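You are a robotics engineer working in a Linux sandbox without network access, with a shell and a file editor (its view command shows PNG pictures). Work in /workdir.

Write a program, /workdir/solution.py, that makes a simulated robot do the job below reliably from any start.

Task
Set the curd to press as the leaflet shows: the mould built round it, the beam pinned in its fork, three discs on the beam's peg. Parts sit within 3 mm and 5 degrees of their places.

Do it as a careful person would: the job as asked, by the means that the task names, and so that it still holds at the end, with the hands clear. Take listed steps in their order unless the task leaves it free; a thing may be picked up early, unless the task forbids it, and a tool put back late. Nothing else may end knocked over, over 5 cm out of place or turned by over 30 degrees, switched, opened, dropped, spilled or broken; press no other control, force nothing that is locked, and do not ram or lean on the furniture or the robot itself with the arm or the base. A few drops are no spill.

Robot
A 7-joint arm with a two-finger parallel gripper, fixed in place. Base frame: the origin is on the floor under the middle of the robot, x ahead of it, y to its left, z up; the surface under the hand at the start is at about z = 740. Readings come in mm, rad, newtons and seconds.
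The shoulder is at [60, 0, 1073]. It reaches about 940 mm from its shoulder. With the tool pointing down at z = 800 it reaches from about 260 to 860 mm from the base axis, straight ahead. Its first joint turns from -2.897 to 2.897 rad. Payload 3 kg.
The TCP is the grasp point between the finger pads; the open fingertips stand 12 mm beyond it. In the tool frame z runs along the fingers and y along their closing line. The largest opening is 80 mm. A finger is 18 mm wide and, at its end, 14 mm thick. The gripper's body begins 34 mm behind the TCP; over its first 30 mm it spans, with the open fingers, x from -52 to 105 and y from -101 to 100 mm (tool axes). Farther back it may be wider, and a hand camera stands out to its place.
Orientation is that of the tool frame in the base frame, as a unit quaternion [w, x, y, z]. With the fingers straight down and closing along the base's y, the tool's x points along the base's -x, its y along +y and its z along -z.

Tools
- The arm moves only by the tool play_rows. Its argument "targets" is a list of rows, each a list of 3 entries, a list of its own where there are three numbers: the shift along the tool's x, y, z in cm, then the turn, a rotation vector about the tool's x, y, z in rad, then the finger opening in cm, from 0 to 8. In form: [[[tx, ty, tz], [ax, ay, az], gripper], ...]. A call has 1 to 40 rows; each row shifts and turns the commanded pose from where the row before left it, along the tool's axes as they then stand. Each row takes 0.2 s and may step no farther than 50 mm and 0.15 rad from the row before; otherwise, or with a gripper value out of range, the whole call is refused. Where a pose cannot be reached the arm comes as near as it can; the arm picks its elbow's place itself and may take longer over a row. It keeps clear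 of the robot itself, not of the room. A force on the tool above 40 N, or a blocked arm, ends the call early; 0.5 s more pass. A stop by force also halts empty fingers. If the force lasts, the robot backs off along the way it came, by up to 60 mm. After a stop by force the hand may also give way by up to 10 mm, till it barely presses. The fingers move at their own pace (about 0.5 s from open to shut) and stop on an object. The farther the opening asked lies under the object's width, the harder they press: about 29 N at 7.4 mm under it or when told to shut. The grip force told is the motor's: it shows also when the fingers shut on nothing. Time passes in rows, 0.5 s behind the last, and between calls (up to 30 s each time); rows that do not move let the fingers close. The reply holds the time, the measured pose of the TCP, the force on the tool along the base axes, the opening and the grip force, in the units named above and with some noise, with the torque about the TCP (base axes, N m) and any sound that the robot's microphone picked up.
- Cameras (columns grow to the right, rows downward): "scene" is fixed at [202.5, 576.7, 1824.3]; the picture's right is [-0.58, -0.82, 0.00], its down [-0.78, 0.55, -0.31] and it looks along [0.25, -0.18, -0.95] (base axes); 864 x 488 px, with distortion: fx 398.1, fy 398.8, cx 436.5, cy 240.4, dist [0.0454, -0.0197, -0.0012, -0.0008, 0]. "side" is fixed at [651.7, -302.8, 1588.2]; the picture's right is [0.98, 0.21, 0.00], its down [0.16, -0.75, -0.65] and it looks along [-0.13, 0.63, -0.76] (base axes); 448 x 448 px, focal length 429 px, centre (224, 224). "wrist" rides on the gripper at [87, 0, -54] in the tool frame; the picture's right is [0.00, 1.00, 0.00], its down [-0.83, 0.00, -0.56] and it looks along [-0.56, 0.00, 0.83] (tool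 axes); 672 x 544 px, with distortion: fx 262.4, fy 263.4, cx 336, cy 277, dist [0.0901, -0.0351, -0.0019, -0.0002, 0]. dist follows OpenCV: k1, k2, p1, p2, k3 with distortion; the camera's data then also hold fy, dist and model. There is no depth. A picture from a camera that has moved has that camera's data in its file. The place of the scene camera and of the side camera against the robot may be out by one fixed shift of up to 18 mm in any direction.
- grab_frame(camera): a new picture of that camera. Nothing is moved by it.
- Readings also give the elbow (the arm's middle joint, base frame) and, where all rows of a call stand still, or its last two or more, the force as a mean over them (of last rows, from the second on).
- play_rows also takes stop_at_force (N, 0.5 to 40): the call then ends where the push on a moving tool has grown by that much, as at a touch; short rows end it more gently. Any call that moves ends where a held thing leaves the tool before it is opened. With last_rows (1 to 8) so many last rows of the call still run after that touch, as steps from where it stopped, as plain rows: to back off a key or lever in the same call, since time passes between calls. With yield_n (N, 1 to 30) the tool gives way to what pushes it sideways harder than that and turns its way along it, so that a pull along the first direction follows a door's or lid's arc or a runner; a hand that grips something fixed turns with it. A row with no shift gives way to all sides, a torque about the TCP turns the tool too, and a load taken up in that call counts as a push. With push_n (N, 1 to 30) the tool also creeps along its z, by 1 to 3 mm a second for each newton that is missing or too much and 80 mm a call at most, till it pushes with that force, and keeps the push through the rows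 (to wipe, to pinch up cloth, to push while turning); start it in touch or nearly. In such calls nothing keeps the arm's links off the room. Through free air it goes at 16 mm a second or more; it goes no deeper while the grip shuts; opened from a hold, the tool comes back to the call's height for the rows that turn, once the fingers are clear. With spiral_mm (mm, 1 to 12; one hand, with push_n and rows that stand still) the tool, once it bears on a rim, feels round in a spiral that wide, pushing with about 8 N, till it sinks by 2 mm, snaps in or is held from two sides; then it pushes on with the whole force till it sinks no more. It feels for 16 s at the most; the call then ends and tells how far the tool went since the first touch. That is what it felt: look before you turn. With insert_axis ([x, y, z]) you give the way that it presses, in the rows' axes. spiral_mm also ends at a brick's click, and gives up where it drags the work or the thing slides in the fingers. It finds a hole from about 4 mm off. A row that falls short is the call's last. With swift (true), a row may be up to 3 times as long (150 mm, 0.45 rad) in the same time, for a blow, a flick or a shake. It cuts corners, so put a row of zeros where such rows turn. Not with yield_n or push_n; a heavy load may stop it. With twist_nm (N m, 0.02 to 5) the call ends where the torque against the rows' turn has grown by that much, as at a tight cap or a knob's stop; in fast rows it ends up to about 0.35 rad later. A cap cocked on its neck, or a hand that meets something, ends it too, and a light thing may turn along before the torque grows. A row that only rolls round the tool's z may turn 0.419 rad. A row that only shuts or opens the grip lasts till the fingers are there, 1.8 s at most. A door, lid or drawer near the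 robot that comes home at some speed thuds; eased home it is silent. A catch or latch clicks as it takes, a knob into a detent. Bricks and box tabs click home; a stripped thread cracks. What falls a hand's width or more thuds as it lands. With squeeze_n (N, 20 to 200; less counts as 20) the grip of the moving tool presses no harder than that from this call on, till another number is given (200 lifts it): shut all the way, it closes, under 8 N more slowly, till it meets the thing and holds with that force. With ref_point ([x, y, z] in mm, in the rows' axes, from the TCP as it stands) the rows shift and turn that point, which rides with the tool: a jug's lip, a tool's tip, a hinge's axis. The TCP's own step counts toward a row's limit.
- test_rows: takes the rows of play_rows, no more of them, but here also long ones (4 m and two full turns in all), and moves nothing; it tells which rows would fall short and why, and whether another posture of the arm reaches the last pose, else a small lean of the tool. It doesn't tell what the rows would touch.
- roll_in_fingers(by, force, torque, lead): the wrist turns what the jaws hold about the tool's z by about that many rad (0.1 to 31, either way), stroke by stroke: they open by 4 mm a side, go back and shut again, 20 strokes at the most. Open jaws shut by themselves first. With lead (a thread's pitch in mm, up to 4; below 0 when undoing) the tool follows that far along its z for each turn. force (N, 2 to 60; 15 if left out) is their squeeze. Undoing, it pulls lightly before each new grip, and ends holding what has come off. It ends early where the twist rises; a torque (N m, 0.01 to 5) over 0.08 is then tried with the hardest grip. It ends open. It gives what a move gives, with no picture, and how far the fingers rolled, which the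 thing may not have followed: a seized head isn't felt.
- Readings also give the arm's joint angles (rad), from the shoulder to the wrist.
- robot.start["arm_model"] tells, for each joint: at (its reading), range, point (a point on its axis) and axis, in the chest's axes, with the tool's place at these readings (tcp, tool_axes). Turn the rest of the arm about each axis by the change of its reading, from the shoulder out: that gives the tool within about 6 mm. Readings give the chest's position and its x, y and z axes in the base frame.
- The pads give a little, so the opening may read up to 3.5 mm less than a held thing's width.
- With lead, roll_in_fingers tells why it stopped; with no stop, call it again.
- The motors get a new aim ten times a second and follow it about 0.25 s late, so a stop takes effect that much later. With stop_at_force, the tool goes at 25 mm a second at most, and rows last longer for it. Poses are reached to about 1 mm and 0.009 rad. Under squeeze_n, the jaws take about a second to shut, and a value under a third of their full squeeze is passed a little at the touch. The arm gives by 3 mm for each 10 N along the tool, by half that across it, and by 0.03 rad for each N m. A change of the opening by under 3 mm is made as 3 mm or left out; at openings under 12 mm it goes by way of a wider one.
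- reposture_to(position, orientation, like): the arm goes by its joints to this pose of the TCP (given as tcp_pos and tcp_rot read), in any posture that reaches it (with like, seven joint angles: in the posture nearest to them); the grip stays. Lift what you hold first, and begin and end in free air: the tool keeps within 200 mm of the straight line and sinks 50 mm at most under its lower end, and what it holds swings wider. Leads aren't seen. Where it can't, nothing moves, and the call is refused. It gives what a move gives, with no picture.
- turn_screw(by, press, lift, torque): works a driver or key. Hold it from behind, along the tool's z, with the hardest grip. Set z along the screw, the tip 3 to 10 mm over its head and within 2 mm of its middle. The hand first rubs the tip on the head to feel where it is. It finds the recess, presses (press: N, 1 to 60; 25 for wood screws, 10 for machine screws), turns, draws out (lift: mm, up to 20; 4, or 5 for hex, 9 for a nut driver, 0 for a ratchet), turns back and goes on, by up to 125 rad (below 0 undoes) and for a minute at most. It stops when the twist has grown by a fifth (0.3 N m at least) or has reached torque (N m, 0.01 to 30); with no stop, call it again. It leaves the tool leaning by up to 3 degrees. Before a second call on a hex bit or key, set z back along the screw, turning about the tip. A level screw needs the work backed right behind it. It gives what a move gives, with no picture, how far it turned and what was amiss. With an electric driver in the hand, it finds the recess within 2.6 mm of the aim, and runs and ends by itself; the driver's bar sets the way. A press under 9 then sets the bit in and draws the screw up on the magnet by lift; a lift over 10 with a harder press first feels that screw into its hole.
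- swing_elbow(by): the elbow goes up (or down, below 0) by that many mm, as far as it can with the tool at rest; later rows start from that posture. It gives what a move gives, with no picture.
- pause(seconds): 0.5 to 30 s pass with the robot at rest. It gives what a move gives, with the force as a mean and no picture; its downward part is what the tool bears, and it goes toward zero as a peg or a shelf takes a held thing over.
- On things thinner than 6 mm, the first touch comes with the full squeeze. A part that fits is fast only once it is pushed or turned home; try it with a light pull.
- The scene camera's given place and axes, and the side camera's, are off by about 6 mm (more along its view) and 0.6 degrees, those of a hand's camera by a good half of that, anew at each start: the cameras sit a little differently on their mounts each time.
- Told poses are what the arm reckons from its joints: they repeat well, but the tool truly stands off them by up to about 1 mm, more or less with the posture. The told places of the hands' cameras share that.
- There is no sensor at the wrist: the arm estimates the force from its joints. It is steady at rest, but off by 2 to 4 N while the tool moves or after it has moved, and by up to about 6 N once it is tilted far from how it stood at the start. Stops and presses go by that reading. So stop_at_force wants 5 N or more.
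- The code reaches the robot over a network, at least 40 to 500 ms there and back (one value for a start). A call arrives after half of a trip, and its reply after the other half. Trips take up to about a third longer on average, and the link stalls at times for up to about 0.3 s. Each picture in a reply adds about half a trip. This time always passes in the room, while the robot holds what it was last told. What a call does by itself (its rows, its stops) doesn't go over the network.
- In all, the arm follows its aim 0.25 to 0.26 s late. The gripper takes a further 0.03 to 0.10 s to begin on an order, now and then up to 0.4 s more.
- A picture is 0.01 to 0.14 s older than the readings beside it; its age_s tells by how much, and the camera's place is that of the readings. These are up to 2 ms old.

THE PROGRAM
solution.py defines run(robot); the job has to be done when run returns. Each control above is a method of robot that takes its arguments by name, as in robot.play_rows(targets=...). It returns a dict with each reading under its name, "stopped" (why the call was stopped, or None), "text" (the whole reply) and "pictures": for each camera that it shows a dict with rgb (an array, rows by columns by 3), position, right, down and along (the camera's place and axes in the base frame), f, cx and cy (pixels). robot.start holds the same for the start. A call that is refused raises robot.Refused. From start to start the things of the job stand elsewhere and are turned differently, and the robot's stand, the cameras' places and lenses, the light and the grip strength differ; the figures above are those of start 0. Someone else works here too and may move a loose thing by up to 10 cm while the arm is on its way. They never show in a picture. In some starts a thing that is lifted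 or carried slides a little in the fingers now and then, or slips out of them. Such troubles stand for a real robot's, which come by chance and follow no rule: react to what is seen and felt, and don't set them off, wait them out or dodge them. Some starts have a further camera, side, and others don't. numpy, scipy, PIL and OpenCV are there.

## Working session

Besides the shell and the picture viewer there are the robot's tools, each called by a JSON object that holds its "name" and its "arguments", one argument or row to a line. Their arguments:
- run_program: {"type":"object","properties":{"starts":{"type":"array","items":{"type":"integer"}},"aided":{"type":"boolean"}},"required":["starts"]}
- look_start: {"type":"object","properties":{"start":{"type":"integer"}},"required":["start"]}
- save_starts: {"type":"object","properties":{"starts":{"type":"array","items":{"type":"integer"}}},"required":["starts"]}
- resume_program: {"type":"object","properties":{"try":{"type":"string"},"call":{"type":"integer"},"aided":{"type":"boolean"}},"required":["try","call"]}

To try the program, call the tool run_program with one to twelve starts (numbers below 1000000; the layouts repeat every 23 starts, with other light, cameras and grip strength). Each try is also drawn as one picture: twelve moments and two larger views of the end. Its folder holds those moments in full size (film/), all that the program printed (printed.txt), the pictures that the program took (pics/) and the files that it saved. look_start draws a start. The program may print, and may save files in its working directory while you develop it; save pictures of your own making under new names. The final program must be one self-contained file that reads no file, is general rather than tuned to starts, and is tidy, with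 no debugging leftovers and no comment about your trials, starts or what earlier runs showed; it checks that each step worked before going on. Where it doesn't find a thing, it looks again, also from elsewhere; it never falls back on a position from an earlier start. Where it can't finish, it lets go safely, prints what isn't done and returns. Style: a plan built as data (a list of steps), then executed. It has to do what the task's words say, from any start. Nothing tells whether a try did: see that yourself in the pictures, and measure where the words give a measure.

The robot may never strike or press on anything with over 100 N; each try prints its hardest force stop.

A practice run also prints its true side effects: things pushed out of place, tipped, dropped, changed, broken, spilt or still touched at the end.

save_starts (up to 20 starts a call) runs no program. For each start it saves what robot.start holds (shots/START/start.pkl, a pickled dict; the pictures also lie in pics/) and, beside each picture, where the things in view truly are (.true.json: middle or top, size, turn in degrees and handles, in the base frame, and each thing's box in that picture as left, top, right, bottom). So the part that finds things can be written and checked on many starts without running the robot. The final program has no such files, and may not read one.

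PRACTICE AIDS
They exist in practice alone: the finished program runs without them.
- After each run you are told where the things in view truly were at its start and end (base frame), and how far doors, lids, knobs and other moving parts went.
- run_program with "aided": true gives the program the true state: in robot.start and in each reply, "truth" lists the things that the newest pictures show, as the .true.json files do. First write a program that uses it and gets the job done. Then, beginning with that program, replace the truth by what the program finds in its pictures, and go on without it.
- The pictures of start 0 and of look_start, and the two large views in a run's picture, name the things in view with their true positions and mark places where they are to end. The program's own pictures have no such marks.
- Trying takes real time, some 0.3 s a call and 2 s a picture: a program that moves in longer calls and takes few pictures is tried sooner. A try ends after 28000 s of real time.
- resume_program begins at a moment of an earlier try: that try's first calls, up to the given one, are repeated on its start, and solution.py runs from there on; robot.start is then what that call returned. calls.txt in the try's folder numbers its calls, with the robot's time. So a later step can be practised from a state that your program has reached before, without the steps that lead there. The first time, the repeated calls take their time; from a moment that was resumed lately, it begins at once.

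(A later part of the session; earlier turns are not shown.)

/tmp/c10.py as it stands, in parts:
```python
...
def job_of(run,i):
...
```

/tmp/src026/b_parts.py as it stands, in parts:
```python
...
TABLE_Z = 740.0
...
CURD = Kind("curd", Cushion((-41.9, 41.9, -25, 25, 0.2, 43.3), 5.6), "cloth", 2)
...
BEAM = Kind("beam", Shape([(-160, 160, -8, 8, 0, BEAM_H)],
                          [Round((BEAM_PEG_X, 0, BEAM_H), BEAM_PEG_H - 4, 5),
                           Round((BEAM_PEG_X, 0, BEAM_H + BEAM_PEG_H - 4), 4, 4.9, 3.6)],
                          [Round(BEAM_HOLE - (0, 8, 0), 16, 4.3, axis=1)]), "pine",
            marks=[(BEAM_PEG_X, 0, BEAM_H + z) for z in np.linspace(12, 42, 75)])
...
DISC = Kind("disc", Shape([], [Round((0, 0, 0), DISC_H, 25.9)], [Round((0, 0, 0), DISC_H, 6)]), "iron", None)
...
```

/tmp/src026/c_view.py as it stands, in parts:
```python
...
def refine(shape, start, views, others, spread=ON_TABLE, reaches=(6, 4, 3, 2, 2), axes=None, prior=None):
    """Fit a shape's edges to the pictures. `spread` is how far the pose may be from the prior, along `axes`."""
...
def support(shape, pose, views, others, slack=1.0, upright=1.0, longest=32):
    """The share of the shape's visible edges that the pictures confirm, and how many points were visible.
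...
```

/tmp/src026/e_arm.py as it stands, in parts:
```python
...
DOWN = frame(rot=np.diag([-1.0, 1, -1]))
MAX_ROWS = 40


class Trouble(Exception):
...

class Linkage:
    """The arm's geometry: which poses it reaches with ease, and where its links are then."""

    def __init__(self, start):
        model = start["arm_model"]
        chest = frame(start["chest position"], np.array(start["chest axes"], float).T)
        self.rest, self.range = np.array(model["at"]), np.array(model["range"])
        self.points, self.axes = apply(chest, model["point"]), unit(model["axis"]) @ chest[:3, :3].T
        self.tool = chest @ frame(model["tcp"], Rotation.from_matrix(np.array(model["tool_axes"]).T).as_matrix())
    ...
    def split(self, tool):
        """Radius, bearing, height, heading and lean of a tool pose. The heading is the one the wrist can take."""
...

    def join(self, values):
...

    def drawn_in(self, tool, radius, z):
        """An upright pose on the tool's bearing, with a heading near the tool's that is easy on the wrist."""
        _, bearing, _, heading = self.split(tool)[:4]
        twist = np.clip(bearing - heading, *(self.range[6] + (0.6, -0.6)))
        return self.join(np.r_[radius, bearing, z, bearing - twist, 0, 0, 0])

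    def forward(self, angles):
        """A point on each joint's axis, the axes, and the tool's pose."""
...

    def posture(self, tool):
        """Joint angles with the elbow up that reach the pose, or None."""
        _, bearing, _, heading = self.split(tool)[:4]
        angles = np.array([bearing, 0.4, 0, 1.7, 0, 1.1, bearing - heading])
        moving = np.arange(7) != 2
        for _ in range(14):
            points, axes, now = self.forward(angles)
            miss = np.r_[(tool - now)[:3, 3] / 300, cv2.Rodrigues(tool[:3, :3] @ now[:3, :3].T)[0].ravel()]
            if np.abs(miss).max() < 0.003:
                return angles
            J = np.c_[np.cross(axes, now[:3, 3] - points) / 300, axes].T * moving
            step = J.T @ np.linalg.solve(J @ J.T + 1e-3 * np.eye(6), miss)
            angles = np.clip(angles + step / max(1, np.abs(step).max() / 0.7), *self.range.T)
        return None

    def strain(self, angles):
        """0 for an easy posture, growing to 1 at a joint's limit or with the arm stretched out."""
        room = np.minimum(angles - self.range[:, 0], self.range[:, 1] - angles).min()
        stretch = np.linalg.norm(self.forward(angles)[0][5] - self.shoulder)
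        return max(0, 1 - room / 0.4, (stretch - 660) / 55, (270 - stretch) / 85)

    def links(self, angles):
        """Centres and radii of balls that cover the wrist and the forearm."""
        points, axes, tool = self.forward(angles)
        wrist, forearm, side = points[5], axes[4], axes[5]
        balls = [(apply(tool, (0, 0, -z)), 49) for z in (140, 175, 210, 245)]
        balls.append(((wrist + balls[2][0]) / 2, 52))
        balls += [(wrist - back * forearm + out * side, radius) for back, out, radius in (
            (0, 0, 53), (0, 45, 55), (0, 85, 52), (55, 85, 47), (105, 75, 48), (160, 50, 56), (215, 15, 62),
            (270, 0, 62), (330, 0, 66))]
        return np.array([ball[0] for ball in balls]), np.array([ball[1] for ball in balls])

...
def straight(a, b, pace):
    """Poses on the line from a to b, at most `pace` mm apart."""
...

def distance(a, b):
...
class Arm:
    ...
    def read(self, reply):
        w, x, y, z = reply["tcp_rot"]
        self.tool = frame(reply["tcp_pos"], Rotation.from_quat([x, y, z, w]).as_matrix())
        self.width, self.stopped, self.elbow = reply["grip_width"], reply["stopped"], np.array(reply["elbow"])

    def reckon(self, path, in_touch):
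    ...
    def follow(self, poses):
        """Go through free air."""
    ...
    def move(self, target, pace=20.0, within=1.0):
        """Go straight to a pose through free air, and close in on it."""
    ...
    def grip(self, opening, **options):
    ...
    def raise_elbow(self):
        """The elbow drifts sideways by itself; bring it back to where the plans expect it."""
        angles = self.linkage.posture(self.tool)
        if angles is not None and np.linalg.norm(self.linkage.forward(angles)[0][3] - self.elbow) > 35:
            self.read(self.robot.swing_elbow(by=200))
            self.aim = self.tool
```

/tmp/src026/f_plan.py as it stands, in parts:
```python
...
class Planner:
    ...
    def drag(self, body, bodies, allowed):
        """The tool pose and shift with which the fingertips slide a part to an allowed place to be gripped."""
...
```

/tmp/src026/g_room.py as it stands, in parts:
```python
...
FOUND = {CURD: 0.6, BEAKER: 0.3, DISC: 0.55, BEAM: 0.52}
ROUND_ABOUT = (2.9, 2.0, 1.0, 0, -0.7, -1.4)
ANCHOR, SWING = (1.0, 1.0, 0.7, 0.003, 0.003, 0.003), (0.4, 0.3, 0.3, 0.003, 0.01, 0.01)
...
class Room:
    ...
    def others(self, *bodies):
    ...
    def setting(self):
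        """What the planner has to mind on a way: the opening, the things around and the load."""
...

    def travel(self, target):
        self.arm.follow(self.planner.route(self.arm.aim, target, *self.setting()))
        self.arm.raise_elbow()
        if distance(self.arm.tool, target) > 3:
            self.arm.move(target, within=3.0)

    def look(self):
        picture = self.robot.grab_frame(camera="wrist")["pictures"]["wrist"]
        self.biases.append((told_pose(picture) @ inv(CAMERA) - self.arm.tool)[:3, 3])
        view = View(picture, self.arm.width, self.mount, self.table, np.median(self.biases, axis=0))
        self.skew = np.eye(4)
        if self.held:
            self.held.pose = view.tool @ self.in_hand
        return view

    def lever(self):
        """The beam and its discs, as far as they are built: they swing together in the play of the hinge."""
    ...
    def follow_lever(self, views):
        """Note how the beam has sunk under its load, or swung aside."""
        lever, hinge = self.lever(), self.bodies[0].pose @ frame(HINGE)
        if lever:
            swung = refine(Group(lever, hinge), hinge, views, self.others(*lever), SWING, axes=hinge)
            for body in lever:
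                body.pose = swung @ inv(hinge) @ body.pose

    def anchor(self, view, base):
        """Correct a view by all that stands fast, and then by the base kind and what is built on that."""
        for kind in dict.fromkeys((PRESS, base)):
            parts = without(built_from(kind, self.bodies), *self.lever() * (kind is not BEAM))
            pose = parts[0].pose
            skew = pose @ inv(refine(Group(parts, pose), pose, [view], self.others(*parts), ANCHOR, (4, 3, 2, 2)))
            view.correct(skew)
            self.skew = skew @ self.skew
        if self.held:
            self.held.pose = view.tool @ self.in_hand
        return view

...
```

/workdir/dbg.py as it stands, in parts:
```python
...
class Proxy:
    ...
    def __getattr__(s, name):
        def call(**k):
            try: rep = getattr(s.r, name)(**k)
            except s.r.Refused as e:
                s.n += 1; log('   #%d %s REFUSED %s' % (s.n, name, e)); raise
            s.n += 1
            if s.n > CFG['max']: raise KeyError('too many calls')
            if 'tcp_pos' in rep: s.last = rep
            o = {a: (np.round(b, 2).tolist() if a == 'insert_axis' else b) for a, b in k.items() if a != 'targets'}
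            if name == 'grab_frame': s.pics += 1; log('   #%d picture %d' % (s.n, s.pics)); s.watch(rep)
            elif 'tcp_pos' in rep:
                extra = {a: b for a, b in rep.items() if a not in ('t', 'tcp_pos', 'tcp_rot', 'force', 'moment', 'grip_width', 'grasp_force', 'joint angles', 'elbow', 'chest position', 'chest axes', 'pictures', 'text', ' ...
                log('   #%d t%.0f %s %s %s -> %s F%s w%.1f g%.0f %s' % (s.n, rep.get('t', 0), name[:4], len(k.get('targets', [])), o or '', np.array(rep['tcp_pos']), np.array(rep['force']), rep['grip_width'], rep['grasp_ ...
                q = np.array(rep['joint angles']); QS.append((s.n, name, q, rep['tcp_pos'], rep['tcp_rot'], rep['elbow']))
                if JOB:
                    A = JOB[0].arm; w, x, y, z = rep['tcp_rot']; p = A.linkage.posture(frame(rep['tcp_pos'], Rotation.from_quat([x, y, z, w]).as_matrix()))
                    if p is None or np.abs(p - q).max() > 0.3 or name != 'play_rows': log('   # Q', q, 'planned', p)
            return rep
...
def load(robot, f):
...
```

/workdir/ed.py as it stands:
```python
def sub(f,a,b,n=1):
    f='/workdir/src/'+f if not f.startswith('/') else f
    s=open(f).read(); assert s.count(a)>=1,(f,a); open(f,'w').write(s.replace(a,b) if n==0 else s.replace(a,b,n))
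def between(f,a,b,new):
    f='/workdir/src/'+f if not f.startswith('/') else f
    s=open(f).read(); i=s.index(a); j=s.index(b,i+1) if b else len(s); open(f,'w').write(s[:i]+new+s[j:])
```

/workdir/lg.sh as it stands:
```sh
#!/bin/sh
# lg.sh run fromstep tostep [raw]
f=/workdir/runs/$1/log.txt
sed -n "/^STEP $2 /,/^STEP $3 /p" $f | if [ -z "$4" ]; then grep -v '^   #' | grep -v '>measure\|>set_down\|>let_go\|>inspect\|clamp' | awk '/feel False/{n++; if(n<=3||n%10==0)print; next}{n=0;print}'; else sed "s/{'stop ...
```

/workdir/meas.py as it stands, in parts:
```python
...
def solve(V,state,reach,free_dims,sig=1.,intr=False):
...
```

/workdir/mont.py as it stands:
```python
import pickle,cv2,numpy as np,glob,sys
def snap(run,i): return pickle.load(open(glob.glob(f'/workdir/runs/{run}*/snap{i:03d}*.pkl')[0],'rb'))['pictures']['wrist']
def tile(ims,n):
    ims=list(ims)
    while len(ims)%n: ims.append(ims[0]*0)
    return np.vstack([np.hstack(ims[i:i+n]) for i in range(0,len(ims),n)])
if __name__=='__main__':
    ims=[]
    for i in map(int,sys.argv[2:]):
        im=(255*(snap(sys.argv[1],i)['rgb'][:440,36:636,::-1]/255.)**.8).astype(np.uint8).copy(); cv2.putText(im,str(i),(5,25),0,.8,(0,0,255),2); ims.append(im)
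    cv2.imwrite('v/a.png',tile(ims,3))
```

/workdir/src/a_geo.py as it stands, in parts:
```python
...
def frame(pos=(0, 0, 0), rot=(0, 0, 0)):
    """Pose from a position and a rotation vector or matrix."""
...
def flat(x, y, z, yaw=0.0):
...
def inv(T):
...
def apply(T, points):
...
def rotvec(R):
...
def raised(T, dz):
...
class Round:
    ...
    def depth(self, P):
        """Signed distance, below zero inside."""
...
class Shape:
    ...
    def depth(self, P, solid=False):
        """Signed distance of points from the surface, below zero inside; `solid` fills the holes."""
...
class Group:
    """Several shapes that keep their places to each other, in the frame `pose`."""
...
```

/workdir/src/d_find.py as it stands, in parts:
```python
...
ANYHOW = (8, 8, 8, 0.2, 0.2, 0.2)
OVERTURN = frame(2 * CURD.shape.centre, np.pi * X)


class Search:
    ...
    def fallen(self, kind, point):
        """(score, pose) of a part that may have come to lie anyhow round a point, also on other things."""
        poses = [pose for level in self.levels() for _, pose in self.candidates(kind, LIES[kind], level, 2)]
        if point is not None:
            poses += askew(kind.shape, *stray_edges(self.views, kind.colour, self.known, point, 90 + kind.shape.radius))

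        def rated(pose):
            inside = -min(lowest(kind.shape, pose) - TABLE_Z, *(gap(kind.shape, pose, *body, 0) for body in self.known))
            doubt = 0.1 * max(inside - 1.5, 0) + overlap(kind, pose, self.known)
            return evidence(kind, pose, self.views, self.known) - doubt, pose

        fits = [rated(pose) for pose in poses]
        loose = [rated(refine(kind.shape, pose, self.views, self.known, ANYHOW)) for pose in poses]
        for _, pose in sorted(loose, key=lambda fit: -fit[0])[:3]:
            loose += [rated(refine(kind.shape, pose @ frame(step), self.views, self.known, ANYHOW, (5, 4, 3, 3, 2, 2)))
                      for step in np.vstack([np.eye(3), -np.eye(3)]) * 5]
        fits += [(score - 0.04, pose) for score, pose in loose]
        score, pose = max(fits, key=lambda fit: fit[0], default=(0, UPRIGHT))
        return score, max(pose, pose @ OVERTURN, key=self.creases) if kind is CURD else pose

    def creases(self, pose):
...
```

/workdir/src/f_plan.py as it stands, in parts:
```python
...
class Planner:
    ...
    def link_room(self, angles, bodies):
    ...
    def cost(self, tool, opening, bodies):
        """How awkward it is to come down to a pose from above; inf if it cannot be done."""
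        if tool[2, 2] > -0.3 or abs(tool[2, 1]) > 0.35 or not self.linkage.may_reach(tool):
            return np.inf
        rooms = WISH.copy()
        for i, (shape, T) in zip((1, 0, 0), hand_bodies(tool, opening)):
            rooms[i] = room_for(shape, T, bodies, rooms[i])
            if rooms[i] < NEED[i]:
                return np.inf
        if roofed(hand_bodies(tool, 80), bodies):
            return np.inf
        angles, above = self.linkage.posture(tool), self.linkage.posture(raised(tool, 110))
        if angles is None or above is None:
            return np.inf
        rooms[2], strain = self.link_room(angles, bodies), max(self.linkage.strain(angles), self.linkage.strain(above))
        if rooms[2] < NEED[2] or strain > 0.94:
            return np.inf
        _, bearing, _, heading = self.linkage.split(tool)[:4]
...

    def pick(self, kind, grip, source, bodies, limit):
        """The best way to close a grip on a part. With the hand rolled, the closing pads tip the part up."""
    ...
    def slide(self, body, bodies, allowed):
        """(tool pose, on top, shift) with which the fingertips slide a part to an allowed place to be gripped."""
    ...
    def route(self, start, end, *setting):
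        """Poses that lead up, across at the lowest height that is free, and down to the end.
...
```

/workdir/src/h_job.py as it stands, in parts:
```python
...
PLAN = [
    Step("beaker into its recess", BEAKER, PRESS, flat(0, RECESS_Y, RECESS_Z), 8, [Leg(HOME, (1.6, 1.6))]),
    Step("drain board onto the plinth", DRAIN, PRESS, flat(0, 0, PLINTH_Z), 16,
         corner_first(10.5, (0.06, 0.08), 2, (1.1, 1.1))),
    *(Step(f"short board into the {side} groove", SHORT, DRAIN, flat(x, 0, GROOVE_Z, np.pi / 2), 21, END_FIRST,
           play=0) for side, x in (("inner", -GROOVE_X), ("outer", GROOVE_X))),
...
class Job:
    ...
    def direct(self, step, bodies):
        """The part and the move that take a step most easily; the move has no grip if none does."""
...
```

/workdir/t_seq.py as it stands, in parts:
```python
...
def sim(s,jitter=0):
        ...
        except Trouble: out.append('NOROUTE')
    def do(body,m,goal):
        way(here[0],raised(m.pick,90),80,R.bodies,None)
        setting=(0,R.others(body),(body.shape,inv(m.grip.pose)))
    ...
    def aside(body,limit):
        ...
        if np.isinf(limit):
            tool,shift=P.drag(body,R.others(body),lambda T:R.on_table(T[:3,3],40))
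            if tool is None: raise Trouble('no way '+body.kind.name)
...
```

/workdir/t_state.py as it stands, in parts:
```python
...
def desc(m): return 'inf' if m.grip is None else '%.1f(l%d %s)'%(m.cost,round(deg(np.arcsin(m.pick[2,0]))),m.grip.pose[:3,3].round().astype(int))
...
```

```bash
cd /workdir; grep -v "TRUTH\|measure" runs/028_start70/log.txt | cut -c1-150 | head -90
```

```text
STEP 2 short board into the inner groove after call 274
 direct cost 1.2 grip [32.    0.   55.89] lean 65 open 18.0
 >take short board 
   #275 t739 play 22  -> [ 19.1 542.4 914.4] F[ 1.4 -2.  -1.7] w80.0 g0 
   #276 t741 play 3  -> [ 19.1 542.4 914.4] F[ 1.3 -2.  -1.7] w17.9 g0 
   #277 t742 play 2  -> [ 19.1 542.4 914.4] F[ 1.1 -1.9 -1.7] w17.9 g0 
   #278 picture 1
   #279 t744 play 5  -> [ 19.1 542.1 854.1] F[ 1.  -0.7 -0.9] w17.9 g0 
   #280 picture 2
   #281 t745 play 2  -> [ 18.7 542.  848.1] F[ 0.3  0.7 -1.8] w17.9 g0 
   #282 t748 play 11 {'stop_at_force': 7.0} -> [ 18.8 542.1 816.7] F[ 1.2 -0.3 -1.6] w17.9 g0 
   #283 t750 play 3 {'squeeze_n': 200} -> [ 18.8 542.  816.7] F[ 1.1 -1.  -1.5] w8.0 g35 
   #284 t752 play 6  -> [ 19.  542.1 837. ] F[-1.2 -2.  -1. ] w8.0 g35 
 >set_down   
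   #285 t754 play 9  -> [ 18.3 542.3 911.9] F[ 1.1  0.3 -2.1] w8.0 g35 
   #286 picture 3
 check_hand True 1.19 still 1.19 change (-0.0 -0.1 -0.1 | 0.0 -0.1 -0.0) skew@tool (0.0 0.0 0.0 | 0.0 0.0 0.0)
   #287 t762 play 32  -> [475.  225.2 920.7] F[-1.3 -2.1 -2.1] w8.0 g35 
   # Q [ 2.02 -0.19 -1.52  2.77  0.29 -0.12 -0.63] planned [ 0.65  0.01  0.    2.61  1.41  0.06 -1.52]
   #288 t762 swin 0 {'by': 200} -> [475.  225.2 920.7] F[-1.4 -2.  -2.1] w8.0 g35 {'out of reach, approached as far as the arm can': 'row 1'}
   # Q [ 2.02 -0.2  -1.52  2.77  0.29 -0.12 -0.63] planned [ 0.65  0.01  0.    2.61  1.41  0.07 -1.52]
   #289 picture 4
 check_hand True 1.19 still 1.19 change (-0.0 -0.0 -0.1 | 0.0 -0.0 -0.0) skew@tool (0.0 0.0 0.0 | 0.0 0.0 0.0)
   #290 t764 play 5  -> [475.7 226.1 884.9] F[ 0.6  0.5 -1.8] w8.0 g35 
   # Q [ 2.49 -0.28 -2.    2.75  0.31 -0.24 -0.69] planned [ 0.21  0.2   0.    2.62 -1.13 -0.31  0.61]
   #291 picture 5
 check_hand True 1.19 still 1.19 change (-0.0 -0.0 -0.1 | 0.0 -0.0 -0.0) skew@tool (-0.1 -0.2 -0.3 | 0.1 0.1 0.1)
   #292 t766 play 2  -> [475.5 225.9 878.9] F[ 0.4  0.3 -0.4] w8.0 g35 
   # Q [ 2.54 -0.31 -2.04  2.75  0.32 -0.27 -0.7 ] planned [ 0.23  0.21  0.    2.66 -0.98 -0.33  0.46]
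   #293 t770 play 18 {'stop_at_force': 6.0} -> [475.5 226.  861.9] F[ 0.3 -1.8 -3.2] w8.0 g34 
   # Q [ 2.65 -0.37 -2.15  2.74  0.34 -0.33 -0.75] planned [ 0.26  0.26  0.    2.68 -0.78 -0.37  0.29]
  feel True part [-48.7 2.6 69.2 yaw -90.0 tilt 5.5]
   #294 t772 play 5 {'stop_at_force': 6.0} -> [472.6 223.8 861.3] F[-0.2  0.1 -1.9] w8.0 g35 
   # Q [ 2.65 -0.36 -2.15  2.75  0.35 -0.33 -0.74] planned [ 0.27  0.25  0.    2.7  -0.74 -0.37  0.25]
  feel True part [-48.7 -1.2 68.5 yaw -90.3 tilt 5.2]
   #295 t774 play 9 {'stop_at_force': 6.0} -> [475.9 226.2 860.5] F[ 0.8  0.4 -1.3] w8.0 g35 
   # Q [ 2.82 -0.27 -2.28  2.7   0.43 -0.18 -0.75] planned [ 0.21  0.28  0.    2.47 -1.61 -0.23  1.09]
  feel True part [-48.3 -1.8 64.8 yaw -90.3 tilt 0.3]
   #296 t776 play 7 {'stop_at_force': 6.0} -> [476.  226.3 857.9] F[ 0.4 -0.6 -1.2] w8.0 g35 stopped in row 7: F 
   # Q [ 2.84 -0.28 -2.3   2.7   0.44 -0.19 -0.76] planned [ 0.21  0.28  0.    2.49 -1.5  -0.23  0.98]
  feel True part [-48.3 -1.8 62.1 yaw -90.2 tilt 0.2]
 >let_go
   #297 t778 play 3  -> [476.  226.3 857.8] F[ 0.2 -0.5 -1.2] w18.9 g0 
   # Q [ 2.84 -0.28 -2.3   2.7   0.44 -0.19 -0.76] planned [ 0.22  0.28  0.    2.52 -1.42 -0.23  0.9 ]
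   #298 t781 play 12  -> [476.1 226.8 932.5] F[-1.1 -1.2 -0.5] w18.9 g0 
   # Q [ 1.51 -0.1  -0.97  2.72  0.41  0.06 -0.67] planned [ 0.6  -0.05  0.    2.68  0.78  0.11 -0.95]
   #299 t783 play 3  -> [476.1 226.9 932.6] F[-0.9 -1.2 -0.4] w79.7 g0 
   # Q [ 1.51 -0.1  -0.97  2.72  0.41  0.06 -0.67] planned [ 0.6  -0.05  0.    2.68  0.79  0.11 -0.95]
 >inspect  short board
   #300 picture 6
   #301 t788 play 19  -> [512.8 222.4 935.4] F[ 1.  -0.8 -0.3] w79.7 g0 
   # Q [ 1.53  0.17 -1.1   2.35  0.38  0.75 -1.85] planned [ 0.44  0.08  0.    2.36  0.16  0.71 -1.7 ]
   #302 t789 swin 0 {'by': 200} -> [512.8 222.4 935.4] F[ 1.1 -0.8 -0.5] w79.7 g0 {'out of reach, approached as far as the arm can': 'row 1'}
   # Q [ 1.53  0.17 -1.1   2.35  0.38  0.75 -1.85] planned [ 0.44  0.08  0.    2.36  0.16  0.71 -1.7 ]
   #303 picture 7
   #304 t794 play 18  -> [473.6 235.1 934.3] F[-1.1  0.2 -0.1] w79.7 g0 
   # Q [ 1.71 -0.08 -1.21  2.53 -0.15  0.55  0.11] planned [ 0.52 -0.03  0.    2.53 -0.01  0.54  0.01]
   #305 picture 8
  judge short board False True ev 0.76 miss (-0.3 -0.4 0.5 | -0.1 -0.1 -0.2) views 3
 <inspect built True
STEP 3 short board into the outer groove after call 305
 direct none
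 >detour short board 
 <detour short board cost 3.7 grip [-5.   12.21 33.1 ] lean -21 open 76.2 [366.7 508.9 785.0 yaw 30.0 tilt 90.0]
 >take short board 
   #306 t805 play 36  -> [353.6 476.2 836.1] F[-1.  -1.5  1. ] w79.7 g0 
   # Q [ 2.86 -1.35 -1.8   2.01 -1.09  1.15 -1.28] planned [ 0.95  0.46  0.    2.07  0.5   0.79 -2.28]
   #307 t806 swin 0 {'by': 200} -> [353.3 476.3 836.5] F[-0.9 -1.7  1. ] w79.7 g0 {'out of reach, approached as far as the arm can': 'row 1'}
   # Q [ 2.86 -1.35 -1.8   2.01 -1.09  1.15 -1.28] planned [ 0.95  0.46  0.    2.08  0.5   0.79 -2.28]
   #308 t807 play 3  -> [353.3 476.3 836.5] F[-1.1 -1.7  0.9] w76.8 g0 
   # Q [ 2.86 -1.35 -1.8   2.01 -1.09  1.15 -1.28] planned [ 0.95  0.46  0.    2.08  0.5   0.79 -2.28]
   #309 t808 play 2  -> [352.7 475.6 836.8] F[-0.4 -1.5  0.1] w76.8 g0 
   # Q [ 2.86 -1.35 -1.8   2.01 -1.09  1.15 -1.28] planned [ 0.95  0.46  0.    2.08  0.5   0.79 -2.28]
   #310 picture 9
   # Q [ 2.86 -1.45 -1.81  2.   -1.19  1.17 -1.26] planned [ 0.95  0.52  0.    2.07  0.52  0.75 -2.31]
 >recover
   #312 t811 play 3  -> [352.8 476.1 809.1] F[-0.8 -0.9  0.9] w76.8 g0 {'stops so far': 1}
   # Q [ 2.86 -1.45 -1.81  2.   -1.19  1.17 -1.26] planned [ 0.95  0.52  0.    2.06  0.52  0.75 -2.31]
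Traceback (most recent call last):
  File "solution.py", line 2255, in run
    reason = job.insist(job.advance, PLAN[:i + 1])
  File "solution.py", line 2102, in insist
    self.recover()
    ~~~~~~~~~~~~^^
  File "solution.py", line 2168, in g
    r = f(self, *a, **k)
  File "solution.py", line 2089, in recover
    self.free_hand()
    ~~~~~~~~~~~~~~^^
  File "solution.py", line 2084, in free_hand
```

```bash
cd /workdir
cat > /tmp/e.py <<'E'
from ed import *
sub('/workdir/t_seq.py',"tool,shift=P.drag(","tool,top,shift=P.slide(")
sub('/workdir/t_seq.py',"    def do(body,m,goal):\n","""    def wr(name,T):
        A=[P.linkage.posture(raised(T,h)) for h in (0,35,70,110)]
        if any(a is None for a in A): out.append('%s NOIK'%name); return
        w=max(abs(np.sin(a[4]))*max(0,1-abs(a[5])/0.8)*1.4 for a in A)
        if w>0.4: out.append('W %s %.2f q5 %s q6 %s'%(name,w,np.array(A)[[0,-1],4].round(1),np.array(A)[[0,-1],5].round(1)))
    def do(body,m,goal):
        wr(body.kind.name+' pick',m.pick); wr(body.kind.name+' put',goal@m.grip.pose)
""")
E
PYTHONPATH=. python3 /tmp/e.py; (./py t_seq.py 0 1 2 3 4 5 6 7 8 9 10 11 > /tmp/s1.txt 2>&1 &  ./py t_seq.py 12 13 14 15 16 17 18 19 20 21 22 > /tmp/s2.txt 2>&1; wait); cat /tmp/s1.txt /tmp/s2.txt | cut -c1-700
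```

```text
Still running in the background as job /tmp/bash_jobs.1000/02b76d65fcd6 (pid 13447).
```

```bash
cd /workdir; cat /tmp/s1.txt /tmp/s2.txt | cut -c1-600
```

```text
0 88s |; drain board 4.1(l8 r0 [-26 -52  27]); W short board pick 1.14 q5 [-1.3 -0.7] q6 [0.1 0.2]; W pressing board pick 0.54 q5 [-0.8 -0.7] q6 [0.4 0.5]
1 129s disc>0.9(l8 r0 [ 0  0 15]); |; W beam pick 0.52 q5 [1.1 0.7] q6 [0.5 0.7]
2 135s curd>4.1(l16 r0 [20  0 43]); |; drain board 4.9(l25 r0 [-18  52  29])
3 139s curd>0.9(l0 r0 [ 0  0 41]); disc>0.9(l0 r0 [ 0  0 14]); |
4 76s |
5 178s pressing board>2.4(l35 r0 [ 0  0 30]); CLASP 3.0(l-16 r0 [ 0  0 30]) skew 10; DRAG disc [ 64. -64.   0.] (array([-0.23,  0.23, -0.94]), np.float64(45.0)); disc>2.7(l0 r0 [ 0  0 17]); |; drain board 4.0(l25 r6 [ 26 -52  29]); W short board pick 1.04 q5 [-1.2 -0.7] q6 [0.2 0.3]
6 91s |; drain board 7.0(l-24 r11 [-26 -52  29]); W short board put 0.85 q5 [-0.7 -0.3] q6 [0.1 0.3]; W pressing board pick 0.49 q5 [-0.5 -0.4] q6 [0.2 0.3]; W disc pick 0.84 q5 [0.9 0.5] q6 [0.2 0.3]
7 124s curd>0.9(l0 r0 [ 0  0 41]); disc>1.3(l0 r0 [ 0  0 17]); |; drain board 4.6(l16 r6 [-36  52  28]); W short board pick 1.03 q5 [-1.  -0.6] q6 [0.1 0.2]; W short board put 0.84 q5 [-0.7 -0.3] q6 [0.1 0.3]
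8 134s curd>1.9(l-16 r0 [10  0 43]); W curd pick 0.65 q5 [0.6 0.2] q6 [0.1 0.3]; |
12 85s |; drain board 5.0(l25 r0 [-18  52  29]); W short board pick 0.76 q5 [-1.  -0.7] q6 [0.3 0.4]; W short board put 1.05 q5 [-1.  -0.4] q6 [0.1 0.3]; W curd pick 0.75 q5 [0.8 0.5] q6 [0.2 0.4]; W pressing board put 0.67 q5 [-0.9 -0.5] q6 [0.3 0.5]
13 85s |; W beam pick 0.58 q5 [-0.8 -0.5] q6 [0.4 0.6]
14 91s |
15 146s disc>0.9(l8 r0 [ 0  0 15]); |
16 148s pressing peg>4.2(l-1 r0 [-5  0 21]); |; W short board pick 1.01 q5 [-1.3 -0.8] q6 [0.2 0.3]; W short board put 0.76 q5 [-0.6 -0.2] q6 [0.  0.2]
17 137s disc>1.5(l0 r0 [ 0  0 17]); |; drain board 5.1(l16 r6 [ 72 -18  28]); W pressing board pick 0.68 q5 [0.7 0.3] q6 [0.2 0.5]
18 101s |; W short board pick 0.91 q5 [-1.1 -0.7] q6 [0.2 0.3]; W short board put 0.84 q5 [-0.7 -0.3] q6 [0.1 0.3]
19 79s |
20 100s |; drain board 4.9(l25 r0 [-18  52  29]); W short board pick 0.80 q5 [-1.1 -0.8] q6 [0.3 0.4]; W short board put 0.85 q5 [-0.7 -0.3] q6 [0.1 0.3]
21 143s DRAG drain board [-60.   0.   0.] (array([ 0.25,  0.22, -0.94]), np.float64(69.0)); |; drain board 4.3(l25 r0 [ 72 -35  29]); W drain board put 1.13 q5 [-1.  -0.3] q6 [0.  0.2]; W short board pick 0.66 q5 [-0.8 -0.6] q6 [0.3 0.4]; W short board put 0.75 q5 [-0.8 -0.4] q6 [0.2 0.4]
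```

```bash
cd /workdir; cat > /tmp/q.py <<'E'
from dev import *
run=sys.argv[1]
Q=pickle.load(open(f'runs/{run}/qs.pkl','rb')); S=pickle.load(open(sorted(glob.glob(f'runs/{run}/state*.pkl'))[0],'rb')); L=Linkage(S['start'])
def T_of(e): w,x,y,z=e[4]; return frame(e[3],Rotation.from_quat([x,y,z,w]).as_matrix())
def go(q,a,b,W=np.ones(7)):
    for T in straight(a,b,5):
        for _ in range(2):
            p,ax,now=L.forward(q); miss=np.r_[(T-now)[:3,3]/300,rotvec(T[:3,:3]@now[:3,:3].T)]
            J=np.c_[np.cross(ax,now[:3,3]-p)/300,ax].T*W
            q=np.clip(q+W*(J.T@np.linalg.solve(J@J.T+1e-4*np.eye(6),miss)),*L.range.T)
    return q
for a,b in zip(Q,Q[1:]):
    if b[1]=='play_rows' and distance(T_of(a),T_of(b))>15 and np.linalg.norm(np.subtract(a[3],b[3])[:2])<5:
        print(b[0],'from',a[2].round(2),'real',b[2].round(2),'sim-real',(go(a[2],L.forward(a[2])[2],L.forward(b[2])[2])-b[2]).round(2))
E
./py /tmp/q.py 028_start70
```

```text
279 from [1.44 0.87 0.04 1.28 0.41 2.04 0.41] real [1.44 0.97 0.05 1.26 0.39 1.97 0.38] sim-real [ 0.01 -0.   -0.01 -0.    0.01  0.   -0.  ]
282 from [1.44 0.98 0.05 1.25 0.39 1.96 0.39] real [1.44 1.05 0.06 1.21 0.38 1.94 0.37] sim-real [ 0.   -0.   -0.01 -0.    0.    0.   -0.  ]
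284 from [1.44 1.04 0.06 1.22 0.38 1.93 0.36] real [1.44 1.   0.06 1.24 0.38 1.95 0.37] sim-real [ 0. -0. -0. -0.  0.  0. -0.]
285 from [1.44 1.   0.06 1.24 0.38 1.95 0.37] real [1.44 0.87 0.04 1.27 0.41 2.05 0.41] sim-real [-0.02  0.    0.02  0.   -0.01 -0.    0.01]
290 from [ 2.02 -0.2  -1.52  2.77  0.3  -0.12 -0.63] real [ 2.49 -0.28 -2.    2.75  0.31 -0.24 -0.69] sim-real [-0. -0.  0. -0.  0. -0. -0.]
293 from [ 2.54 -0.31 -2.04  2.75  0.32 -0.27 -0.7 ] real [ 2.65 -0.37 -2.15  2.74  0.34 -0.33 -0.75] sim-real [ 0.  0. -0.  0. -0.  0.  0.]
298 from [ 2.84 -0.28 -2.3   2.7   0.44 -0.19 -0.76] real [ 1.51 -0.1  -0.97  2.72  0.41  0.06 -0.67] sim-real [-0.  0.  0. -0.  0.  0. -0.]
```

```bash
cd /workdir; kill -- -$(cat /tmp/bash_jobs.1000/02b76d65fcd6/pid); mkdir -p /tmp/src027; cp src/*.py /tmp/src027/; grep -n "^STEP 1[123]\|TROUBLE\|direct\|TRUTH press beam" runs/027_start72/log.txt | tail -32 | cut -c1-170; W=190 ./lg.sh 027_start72 12 13 raw | head -40
```

```text
597: direct cost 0.1 grip [-85.   0.  16.] lean 0 open 26.0
616:    TRUTH press beam [341.0, 283.0, 870.0] -89.0 0
620:    TRUTH press beam [530.0, 189.0, 1009.0] -90.0 0
624:    TRUTH press beam [530.0, 189.0, 989.0] -90.0 0
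637:    TRUTH press beam [530.0, 190.0, 948.0] -90.0 0
645: direct cost 0.5 grip [  0.  -12.8   4.5] lean -0 open 28.8
696:STEP 11 disc 1 onto the beam's peg after call 414
697: direct cost 1.3 grip [ 0.    0.   17.28] lean 35 open 63.0
745:STEP 12 disc 2 onto the beam's peg after call 442
746: direct cost 0.8 grip [ 0.    0.   16.15] lean -17 open 63.0
755: TROUBLE the arm stopped on its way (stopped in row 5: the arm was blocked (forearm on something outside); the commanded pose is now the measured one)
764:    TRUTH press beam [532.0, 190.0, 947.0] -89.0 1
779: direct cost 1.0 grip [ 0.    0.   16.89] lean 25 open 63.0
825:STEP 13 disc 3 onto the beam's peg after call 489
826: direct none
832: TROUBLE there is no way to grip the disc
854: direct none
860: TROUBLE there is no way to grip the disc
883: direct none
889: TROUBLE there is no way to grip the disc
911: direct none
917: TROUBLE there is no way to grip the disc
939: direct cost 0.6 grip [ 0.    0.   16.15] lean -16 open 63.0
948: TROUBLE the arm stopped on its way (stopped in row 5: the arm was blocked (forearm on something outside); the commanded pose is now the measured one)
960:    TRUTH press beam [535.0, 190.0, 947.0] -88.0 1
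977: direct cost 1.0 grip [ 0.    0.   17.28] lean 33 open 63.0
1274: TROUBLE the disc does not go in
1301: direct cost 0.2 grip [ 0.    0.   16.15] lean 16 open 63.0
1585: TROUBLE the disc does not go in
1610: direct cost 0.3 grip [ 0.  0. 14.] lean 0 open 63.0
1904: TROUBLE the disc does not go in
1929: direct cost 0.1 grip [ 0.  0. 14.] lean -0 open 63.0
STEP 12 disc 2 onto the beam's peg after call 442
 direct cost 0.8 grip [ 0.    0.   16.15] lean -17 open 63.0
 >take disc 
   #443 t947 play 17  -> [510.7 -41.4 835.7] F[1.9 2.6 1.6] w79.9 g0 
   #444 t948 play 3  -> [510.7 -41.4 835.8] F[2.1 2.7 1.4] w62.9 g0 
   #445 t949 play 2  -> [510.3 -40.5 836.7] F[0.9 1.6 0.4] w62.9 g0 
   #446 picture 126
 >measure disc 
 <measure [510.1 -41.7 739.9 yaw 20.9 tilt 0.6] ev 0.85
   #447 t952 play 5  -> [513.  -35.5 810.4] F[-0.2  2.3 -0.2] w62.9 g0 stop 5: the arm was blocked (forearm on something outside); cp is now the measured one
 TROUBLE the arm stopped on its way (stop 5: the arm was blocked (forearm on something outside); the commanded pose is now the measured one)
 >recover
   #448 t953 play 3  -> [513.2 -35.4 810.4] F[-0.1  2.2 -0.4] w62.9 g0 {'hardest press of base, trunk or arm so far': '46 N', 'stops so far': 1}
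   #449 t959 play 25  -> [512.9 -35.1 975.5] F[-0.7  0.7 -0.8] w62.9 g0 {'hardest press of base, trunk or arm so far': '46 N', 'stops so far': 1}
   #450 t960 play 3  -> [512.9 -35.1 975.4] F[-0.7  0.6 -0.8] w79.9 g0 {'hardest press of base, trunk or arm so far': '46 N', 'stops so far': 1}
 >find disc  
   #451 t967 play 30  -> [569.3 -62.2 961.2] F[-0.8  1.4  2.2] w79.9 g0 {'hardest press of base, trunk or arm so far': '46 N', 'stops so far': 1}
   #452 picture 127
    TRUTH pressing peg [533.0, 176.0, 891.0] -64.0 0
    TRUTH press beam [532.0, 190.0, 947.0] -89.0 1
    TRUTH iron disc [535.0, 50.0, 939.0] 7.0 1
   #453 t971 play 13  -> [ 530.9 -100.5  960.9] F[-1.2  1.5  0.3] w79.9 g0 {'hardest press of base, trunk or arm so far': '46 N', 'stops so far': 1}
   #454 picture 128
   #455 t974 play 14  -> [471.5 -91.3 961.4] F[-1.7  0.4  0.8] w79.9 g0 {'hardest press of base, trunk or arm so far': '46 N', 'stops so far': 1}
   #456 picture 129
   #457 t978 play 14  -> [448.  -35.6 961.3] F[-0.7 -0.5  0.8] w79.9 g0 {'hardest press of base, trunk or arm so far': '46 N', 'stops so far': 1}
   #458 picture 130
   #459 t982 play 13  -> [438.9  30.6 944.9] F[-0.8 -0.6  1.3] w79.9 g0 {'hardest press of base, trunk or arm so far': '46 N', 'stops so far': 1}
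   #460 picture 131
   #461 t986 play 18  -> [508.4 -20.8 969.5] F[-0.3  0.5  1.8] w79.9 g0 {'hardest press of base, trunk or arm so far': '46 N', 'stops so far': 1}
   #462 picture 132
 >fallen disc 
 <fallen 0.94 [510.3 -41.3 752.1 yaw 91.7 tilt 0.3]
 <find True [510.3 -41.3 752.1 yaw 91.7 tilt 0.3]
 direct cost 1.0 grip [ 0.    0.   16.89] lean 25 open 63.0
 >take disc 
   #463 t1006 play 22  -> [376.8 -19.3 836.2] F[-1.9 -1.3  1.9] w79.9 g0 {'hardest press of base, trunk or arm so far': '46 N', 'stops so far': 1}
   #464 t1007 play 3  -> [376.8 -19.3 836.3] F[-2.  -1.3  2. ] w62.9 g0 {'hardest press of base, trunk or arm so far': '46 N', 'stops so far': 1}
   #465 t1008 play 2  -> [376.8 -19.3 836.3] F[-2.  -1.2  2. ] w62.9 g0 {'hardest press of base, trunk or arm so far': '46 N', 'stops so far': 1}
   #466 picture 133
```

```bash
cd /workdir; cat > /tmp/e.py <<'E'
from ed import *
between('e_arm.py','    def posture(self, tool):','    def strain(self, angles):','''    def solve(self, tool, angles, moving=1):
        """The joint angles nearest to the given ones that reach the pose, or None."""
        for _ in range(14):
            points, axes, now = self.forward(angles)
            miss = np.r_[(tool - now)[:3, 3] / 300, cv2.Rodrigues(tool[:3, :3] @ now[:3, :3].T)[0].ravel()]
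            if np.abs(miss).max() < 0.003:
                return angles
            J = np.c_[np.cross(axes, now[:3, 3] - points) / 300, axes].T * moving
            step = J.T @ np.linalg.solve(J @ J.T + 1e-3 * np.eye(6), miss)
            angles = np.clip(angles + step / max(1, np.abs(step).max() / 0.7), *self.range.T)
        return None

    def posture(self, tool):
        """Joint angles with the elbow up that reach the pose, or None."""
        _, bearing, _, heading = self.split(tool)[:4]
        return self.solve(tool, np.array([bearing, 0.4, 0, 1.7, 0, 1.1, bearing - heading]), np.arange(7) != SWIVEL)

    def descent(self, tool):
        """The postures by which the arm comes down to a pose, turning its joints as little as it can; or None."""
        postures = [self.posture(raised(tool, 110))]
        for height in (70, 35, 0):
            postures.append(None if postures[-1] is None else self.solve(raised(tool, height), postures[-1]))
        return None if postures[-1] is None else postures

''')
sub('e_arm.py','MAX_ROWS = 40\n','MAX_ROWS = 40\nSWIVEL = 2  # The joint that rolls the upper arm; it is at zero when the elbow is up.\n')
E
PYTHONPATH=. python3 /tmp/e.py; grep -n "def posture" -B3 src/e_arm.py; grep -n "def strain" -B3 src/e_arm.py; cat > /tmp/q.py <<'E'
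import sys; sys.path.insert(0,'/tmp')
from c10 import *
J=job_of('027_start72',12); R=J.room; P=J.planner; L=P.linkage
b,m=J.direct(PLAN[12],R.bodies); print(desc(m),m.pick[:3,3])
O=R.others(b)
q=L.posture(raised(m.pick,80))
for h in (80,70,54,35,15,0):
    q=L.solve(raised(m.pick,h),q); p=L.posture(raised(m.pick,h))
    print(h,q.round(2),'room %.0f'%P.link_room(q,O),'| up',p is not None and (p.round(2),round(P.link_room(p,O))))
print([(q.round(2),round(P.link_room(q,O))) for q in L.descent(m.pick)])
E
./py /tmp/q.py
```

```text
71-            angles = np.clip(angles + step / max(1, np.abs(step).max() / 0.7), *self.range.T)
72-        return None
73-
74:    def posture(self, tool):
83-            postures.append(None if postures[-1] is None else self.solve(raised(tool, height), postures[-1]))
84-        return None if postures[-1] is None else postures
85-
86:    def strain(self, angles):
0.8(l-17 r0 [ 0  0 16]) [510.1120758  -41.1991686  756.07813988]
80 [ 0.03  0.2   0.    2.61  1.04  0.11 -1.35] room 38 | up (array([ 0.03,  0.2 ,  0.  ,  2.61,  1.04,  0.11, -1.35]), 38)
70 [ 0.01  0.24  0.03  2.59  1.11  0.09 -1.42] room 27 | up (array([ 0.04,  0.24,  0.  ,  2.58,  1.14,  0.1 , -1.44]), 27)
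54 [-0.04  0.3   0.09  2.55  1.24  0.07 -1.55] room 9 | up (array([ 0.06,  0.3 ,  0.  ,  2.54,  1.3 ,  0.09, -1.59]), 8)
35 [-0.1   0.37  0.16  2.5   1.39  0.04 -1.71] room -11 | up False
15 [-0.15  0.44  0.21  2.43  1.56  0.01 -1.9 ] room -23 | up False
0 [-0.16  0.5   0.22  2.38  1.71 -0.01 -2.06] room -21 | up (array([-0.33,  0.52,  0.  ,  2.54, -0.92, -0.23,  0.24]), 51)
[(array([-0.01,  0.1 ,  0.  ,  2.67,  0.76,  0.15, -1.11]), 61), (array([-0.07,  0.24,  0.11,  2.59,  1.08,  0.08, -1.4 ]), 28), (array([-0.19,  0.37,  0.24,  2.5 ,  1.34,  0.01, -1.68]), -11), (array([-0.3 ,  0.52,  0.36,  2.37,  1.7 , -0.07, -2.08]), -22)]
```

```bash
cd /workdir; cat >> /tmp/q.py <<'E'
q=L.solve(raised(m.pick,54),L.solve(raised(m.pick,70),L.posture(raised(m.pick,80))))
C,r=L.links(q); pts,ax,_=L.forward(q); print('wrist',pts[5].round(),'forearm',ax[4].round(2),'side',ax[5].round(2))
for o in O:
    d=o.shape.depth(apply(inv(o.pose),C),solid=True)-r
    if d.min()<40: print(o.kind.name,d.round())
for o in O:
  if o.kind in (BEAM,DISC) and o.built:
    W=apply(o.pose,o.shape.points)-pts[5]; loc=np.c_[-W@ax[4],W@ax[5],W@np.cross(ax[4],ax[5])]
    for back in range(0,330,30):
        s=loc[np.abs(loc[:,0]-back)<15]
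        if len(s): k=np.hypot(np.maximum(np.abs(s[:,1]-40)-40,0),s[:,2]).argmin(); print(o.kind.name,back,s[k].round())
E
./py /tmp/q.py | tail -24
```

```text
0.8(l-17 r0 [ 0  0 16]) [510.1120758  -41.1991686  756.07813988]
80 [ 0.03  0.2   0.    2.61  1.04  0.11 -1.35] room 38 | up (array([ 0.03,  0.2 ,  0.  ,  2.61,  1.04,  0.11, -1.35]), 38)
70 [ 0.01  0.24  0.03  2.59  1.11  0.09 -1.42] room 27 | up (array([ 0.04,  0.24,  0.  ,  2.58,  1.14,  0.1 , -1.44]), 27)
54 [-0.04  0.3   0.09  2.55  1.24  0.07 -1.55] room 9 | up (array([ 0.06,  0.3 ,  0.  ,  2.54,  1.3 ,  0.09, -1.59]), 8)
35 [-0.1   0.37  0.16  2.5   1.39  0.04 -1.71] room -11 | up False
15 [-0.15  0.44  0.21  2.43  1.56  0.01 -1.9 ] room -23 | up False
0 [-0.16  0.5   0.22  2.38  1.71 -0.01 -2.06] room -21 | up (array([-0.33,  0.52,  0.  ,  2.54, -0.92, -0.23,  0.24]), 51)
[(array([-0.01,  0.1 ,  0.  ,  2.67,  0.76,  0.15, -1.11]), 61), (array([-0.07,  0.24,  0.11,  2.59,  1.08,  0.08, -1.4 ]), 28), (array([-0.19,  0.37,  0.24,  2.5 ,  1.34,  0.01, -1.68]), -11), (array([-0.3 ,  0.52,  0.36,  2.37,  1.7 , -0.07, -2.08]), -22)]
wrist [ 422.   19. 1008.] forearm [ 0.29  0.04 -0.96] side [0.89 0.36 0.29]
beam [ 50.  66.  86. 106.  65.  59.  23.   9.  68. 118. 168. 224. 281. 335.]
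disc [ 45.  58.  80. 106.  60.  55.  33.  36.  95. 143. 190. 243. 300. 355.]
```

```bash
cd /workdir; cat > /tmp/e.py <<'E'
from ed import *
between('e_arm.py','    def strain(self, angles):','    def links(self, angles):','''    def strain(self, angles):
        """0 for an easy posture, growing to 1 at a joint's limit or with the arm stretched out or twisted."""
        room = np.minimum(angles - self.range[:, 0], self.range[:, 1] - angles).min()
        stretch = np.linalg.norm(self.forward(angles)[0][5] - self.shoulder)
        kink = abs(np.sin(angles[4])) * (0.7 - abs(angles[5]))
        return max(0, 1 - room / 0.4, (stretch - 660) / 55, (270 - stretch) / 85, kink, twist(angles))

''')
sub('e_arm.py','''SWIVEL = 2  # The joint that rolls the upper arm; it is at zero when the elbow is up.\n''','')
sub('e_arm.py','np.arange(7) != SWIVEL','np.arange(7) != 2')
sub('e_arm.py','''class Linkage:''','''def twist(angles):
    """How far the upper arm or the forearm has rolled away from the elbow-up posture; 1 is too far."""
    return max(abs(angles[2]), abs(angles[4]) / 2.2)


class Linkage:''')
sub('e_arm.py','(0, 85, 52)','(0, 85, 62)')
sub('e_arm.py','''        twist = np.clip(bearing - heading, *(self.range[6] + (0.6, -0.6)))
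        return self.join(np.r_[radius, bearing, z, bearing - twist, 0, 0, 0])''','''        roll = np.clip(bearing - heading, *(self.range[6] + (0.6, -0.6)))
        return self.join(np.r_[radius, bearing, z, bearing - roll, 0, 0, 0])''')
sub('e_arm.py','''        self.width, self.stopped, self.elbow = reply["grip_width"], reply["stopped"], np.array(reply["elbow"])
''','''        self.width, self.stopped = reply["grip_width"], reply["stopped"]
        self.angles, self.elbow = np.array(reply["joint angles"]), np.array(reply["elbow"])
''')
sub('e_arm.py','''            self.read(self.robot.swing_elbow(by=200))
            self.aim = self.tool
''','''            self.read(self.robot.swing_elbow(by=200))
            self.aim = self.tool

    def reposture(self, tool):
        """Go by the joints to the elbow-up posture at a pose that is well clear of everything."""
        x, y, z, w = Rotation.from_matrix(tool[:3, :3]).as_quat().tolist()
        like = self.linkage.posture(tool).tolist()
        with suppress(self.robot.Refused):
            self.read(self.robot.reposture_to(position=tool[:3, 3].tolist(), orientation=[w, x, y, z], like=like))
        self.aim = self.tool
''')
sub('f_plan.py','''        angles, above = self.linkage.posture(tool), self.linkage.posture(raised(tool, 110))
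        if angles is None or above is None:
            return np.inf
        rooms[2], strain = self.link_room(angles, bodies), max(self.linkage.strain(angles), self.linkage.strain(above))
''','''        postures = self.linkage.descent(tool)
        if postures is None:
            return np.inf
        rooms[2] = min(self.link_room(angles, bodies) for angles in postures[-2:])
        strain = max(self.linkage.strain(postures[end]) for end in (0, -1))
''')
between('g_room.py','    def travel(self, target):','    def look(self):','''    def travel(self, target):
        """Go round all things to a pose. An arm that has twisted itself first goes high up and starts afresh."""
        arm = self.arm
        for _ in range(2):
            if twist(arm.angles) > 1:
                top = arm.linkage.drawn_in(arm.aim, 560, TABLE_Z + 400)
                arm.follow(self.planner.route(arm.aim, top, *self.setting()))
                arm.reposture(top)
            arm.follow(self.planner.route(arm.aim, target, *self.setting()))
            arm.raise_elbow()
            if twist(arm.angles) <= 1:
                break
        if distance(arm.tool, target) > 3:
            arm.move(target, within=3.0)

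''')
between('g_room.py','        if lever:\n','    def anchor(','''        if lever:
            shape, others = Group(lever, hinge), self.others(*lever)
            fits = [refine(shape, hinge @ flat(0, 0, 0, yaw), views, others, SWING, axes=hinge) for yaw in YAWS]
            swung = max(fits, key=lambda T: support(shape, T, views, others)[0] + 0.03 * (T is fits[0]))
            for body in lever:
                body.pose = swung @ inv(hinge) @ body.pose

''')
sub('g_room.py','ROUND_ABOUT = ','YAWS = (0, 0.018, -0.018, 0.036, -0.036)\nROUND_ABOUT = ')
sub('d_find.py','''        return score, max(pose, pose @ OVERTURN, key=self.creases) if kind is CURD else pose
''','''        if kind in (CURD, DISC):
            overturned = pose @ frame(2 * kind.shape.centre, np.pi * X)
            pose = max(pose, overturned, key=self.creases if kind is CURD else lambda T: T[2, 2])
        return score, pose
''')
sub('d_find.py','OVERTURN = frame(2 * CURD.shape.centre, np.pi * X)\n','')
E
PYTHONPATH=. python3 /tmp/e.py; grep -n OVERTURN *.py src/*.py | grep -v solution; cat t_state.py | head -40
```

```text
from dev import *
class FakeRobot:
    def __init__(s,start): s.start=start
def job_at(run,i):
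    d=pickle.load(open(f'/workdir/runs/{run}/state{i}.pkl','rb'))
    J=Job(FakeRobot(d['start'])); R=J.room; R.bodies,R.mount,R.table=state(run,i); R.rim=d['rim']
    for b in R.bodies: b.holder=None if b.holder is None else R.bodies[b.holder]
    return J
def desc(m): return 'inf' if m.grip is None else '%.1f(l%d %s)'%(m.cost,round(deg(np.arcsin(m.pick[2,0]))),m.grip.pose[:3,3].round().astype(int))
if __name__=='__main__':
  for run in ('017_start4','017_start1'):
    J=job_at(run,13); R=J.room; P=J.planner
    b,m=J.direct(PLAN[13],R.bodies); way=way_out(m.pick,R.bodies); print(run,desc(m),way,apply(inv(R.bodies[0].pose),b.pose[:3,3]).round(), R.arm.linkage.split(m.pick))
    for h in (60,100,150,200,250):
        T=shifted(m.pick,way*h); a=P.linkage.posture(T)
        print(h,T[:3,3].round(),P.free(T,80,R.bodies),[round(room_for(s,Q,R.bodies),1) for s,Q in hand_bodies(T,80)],a is not None and (P.linkage.strain(a),P.link_room(a,R.bodies)))
```

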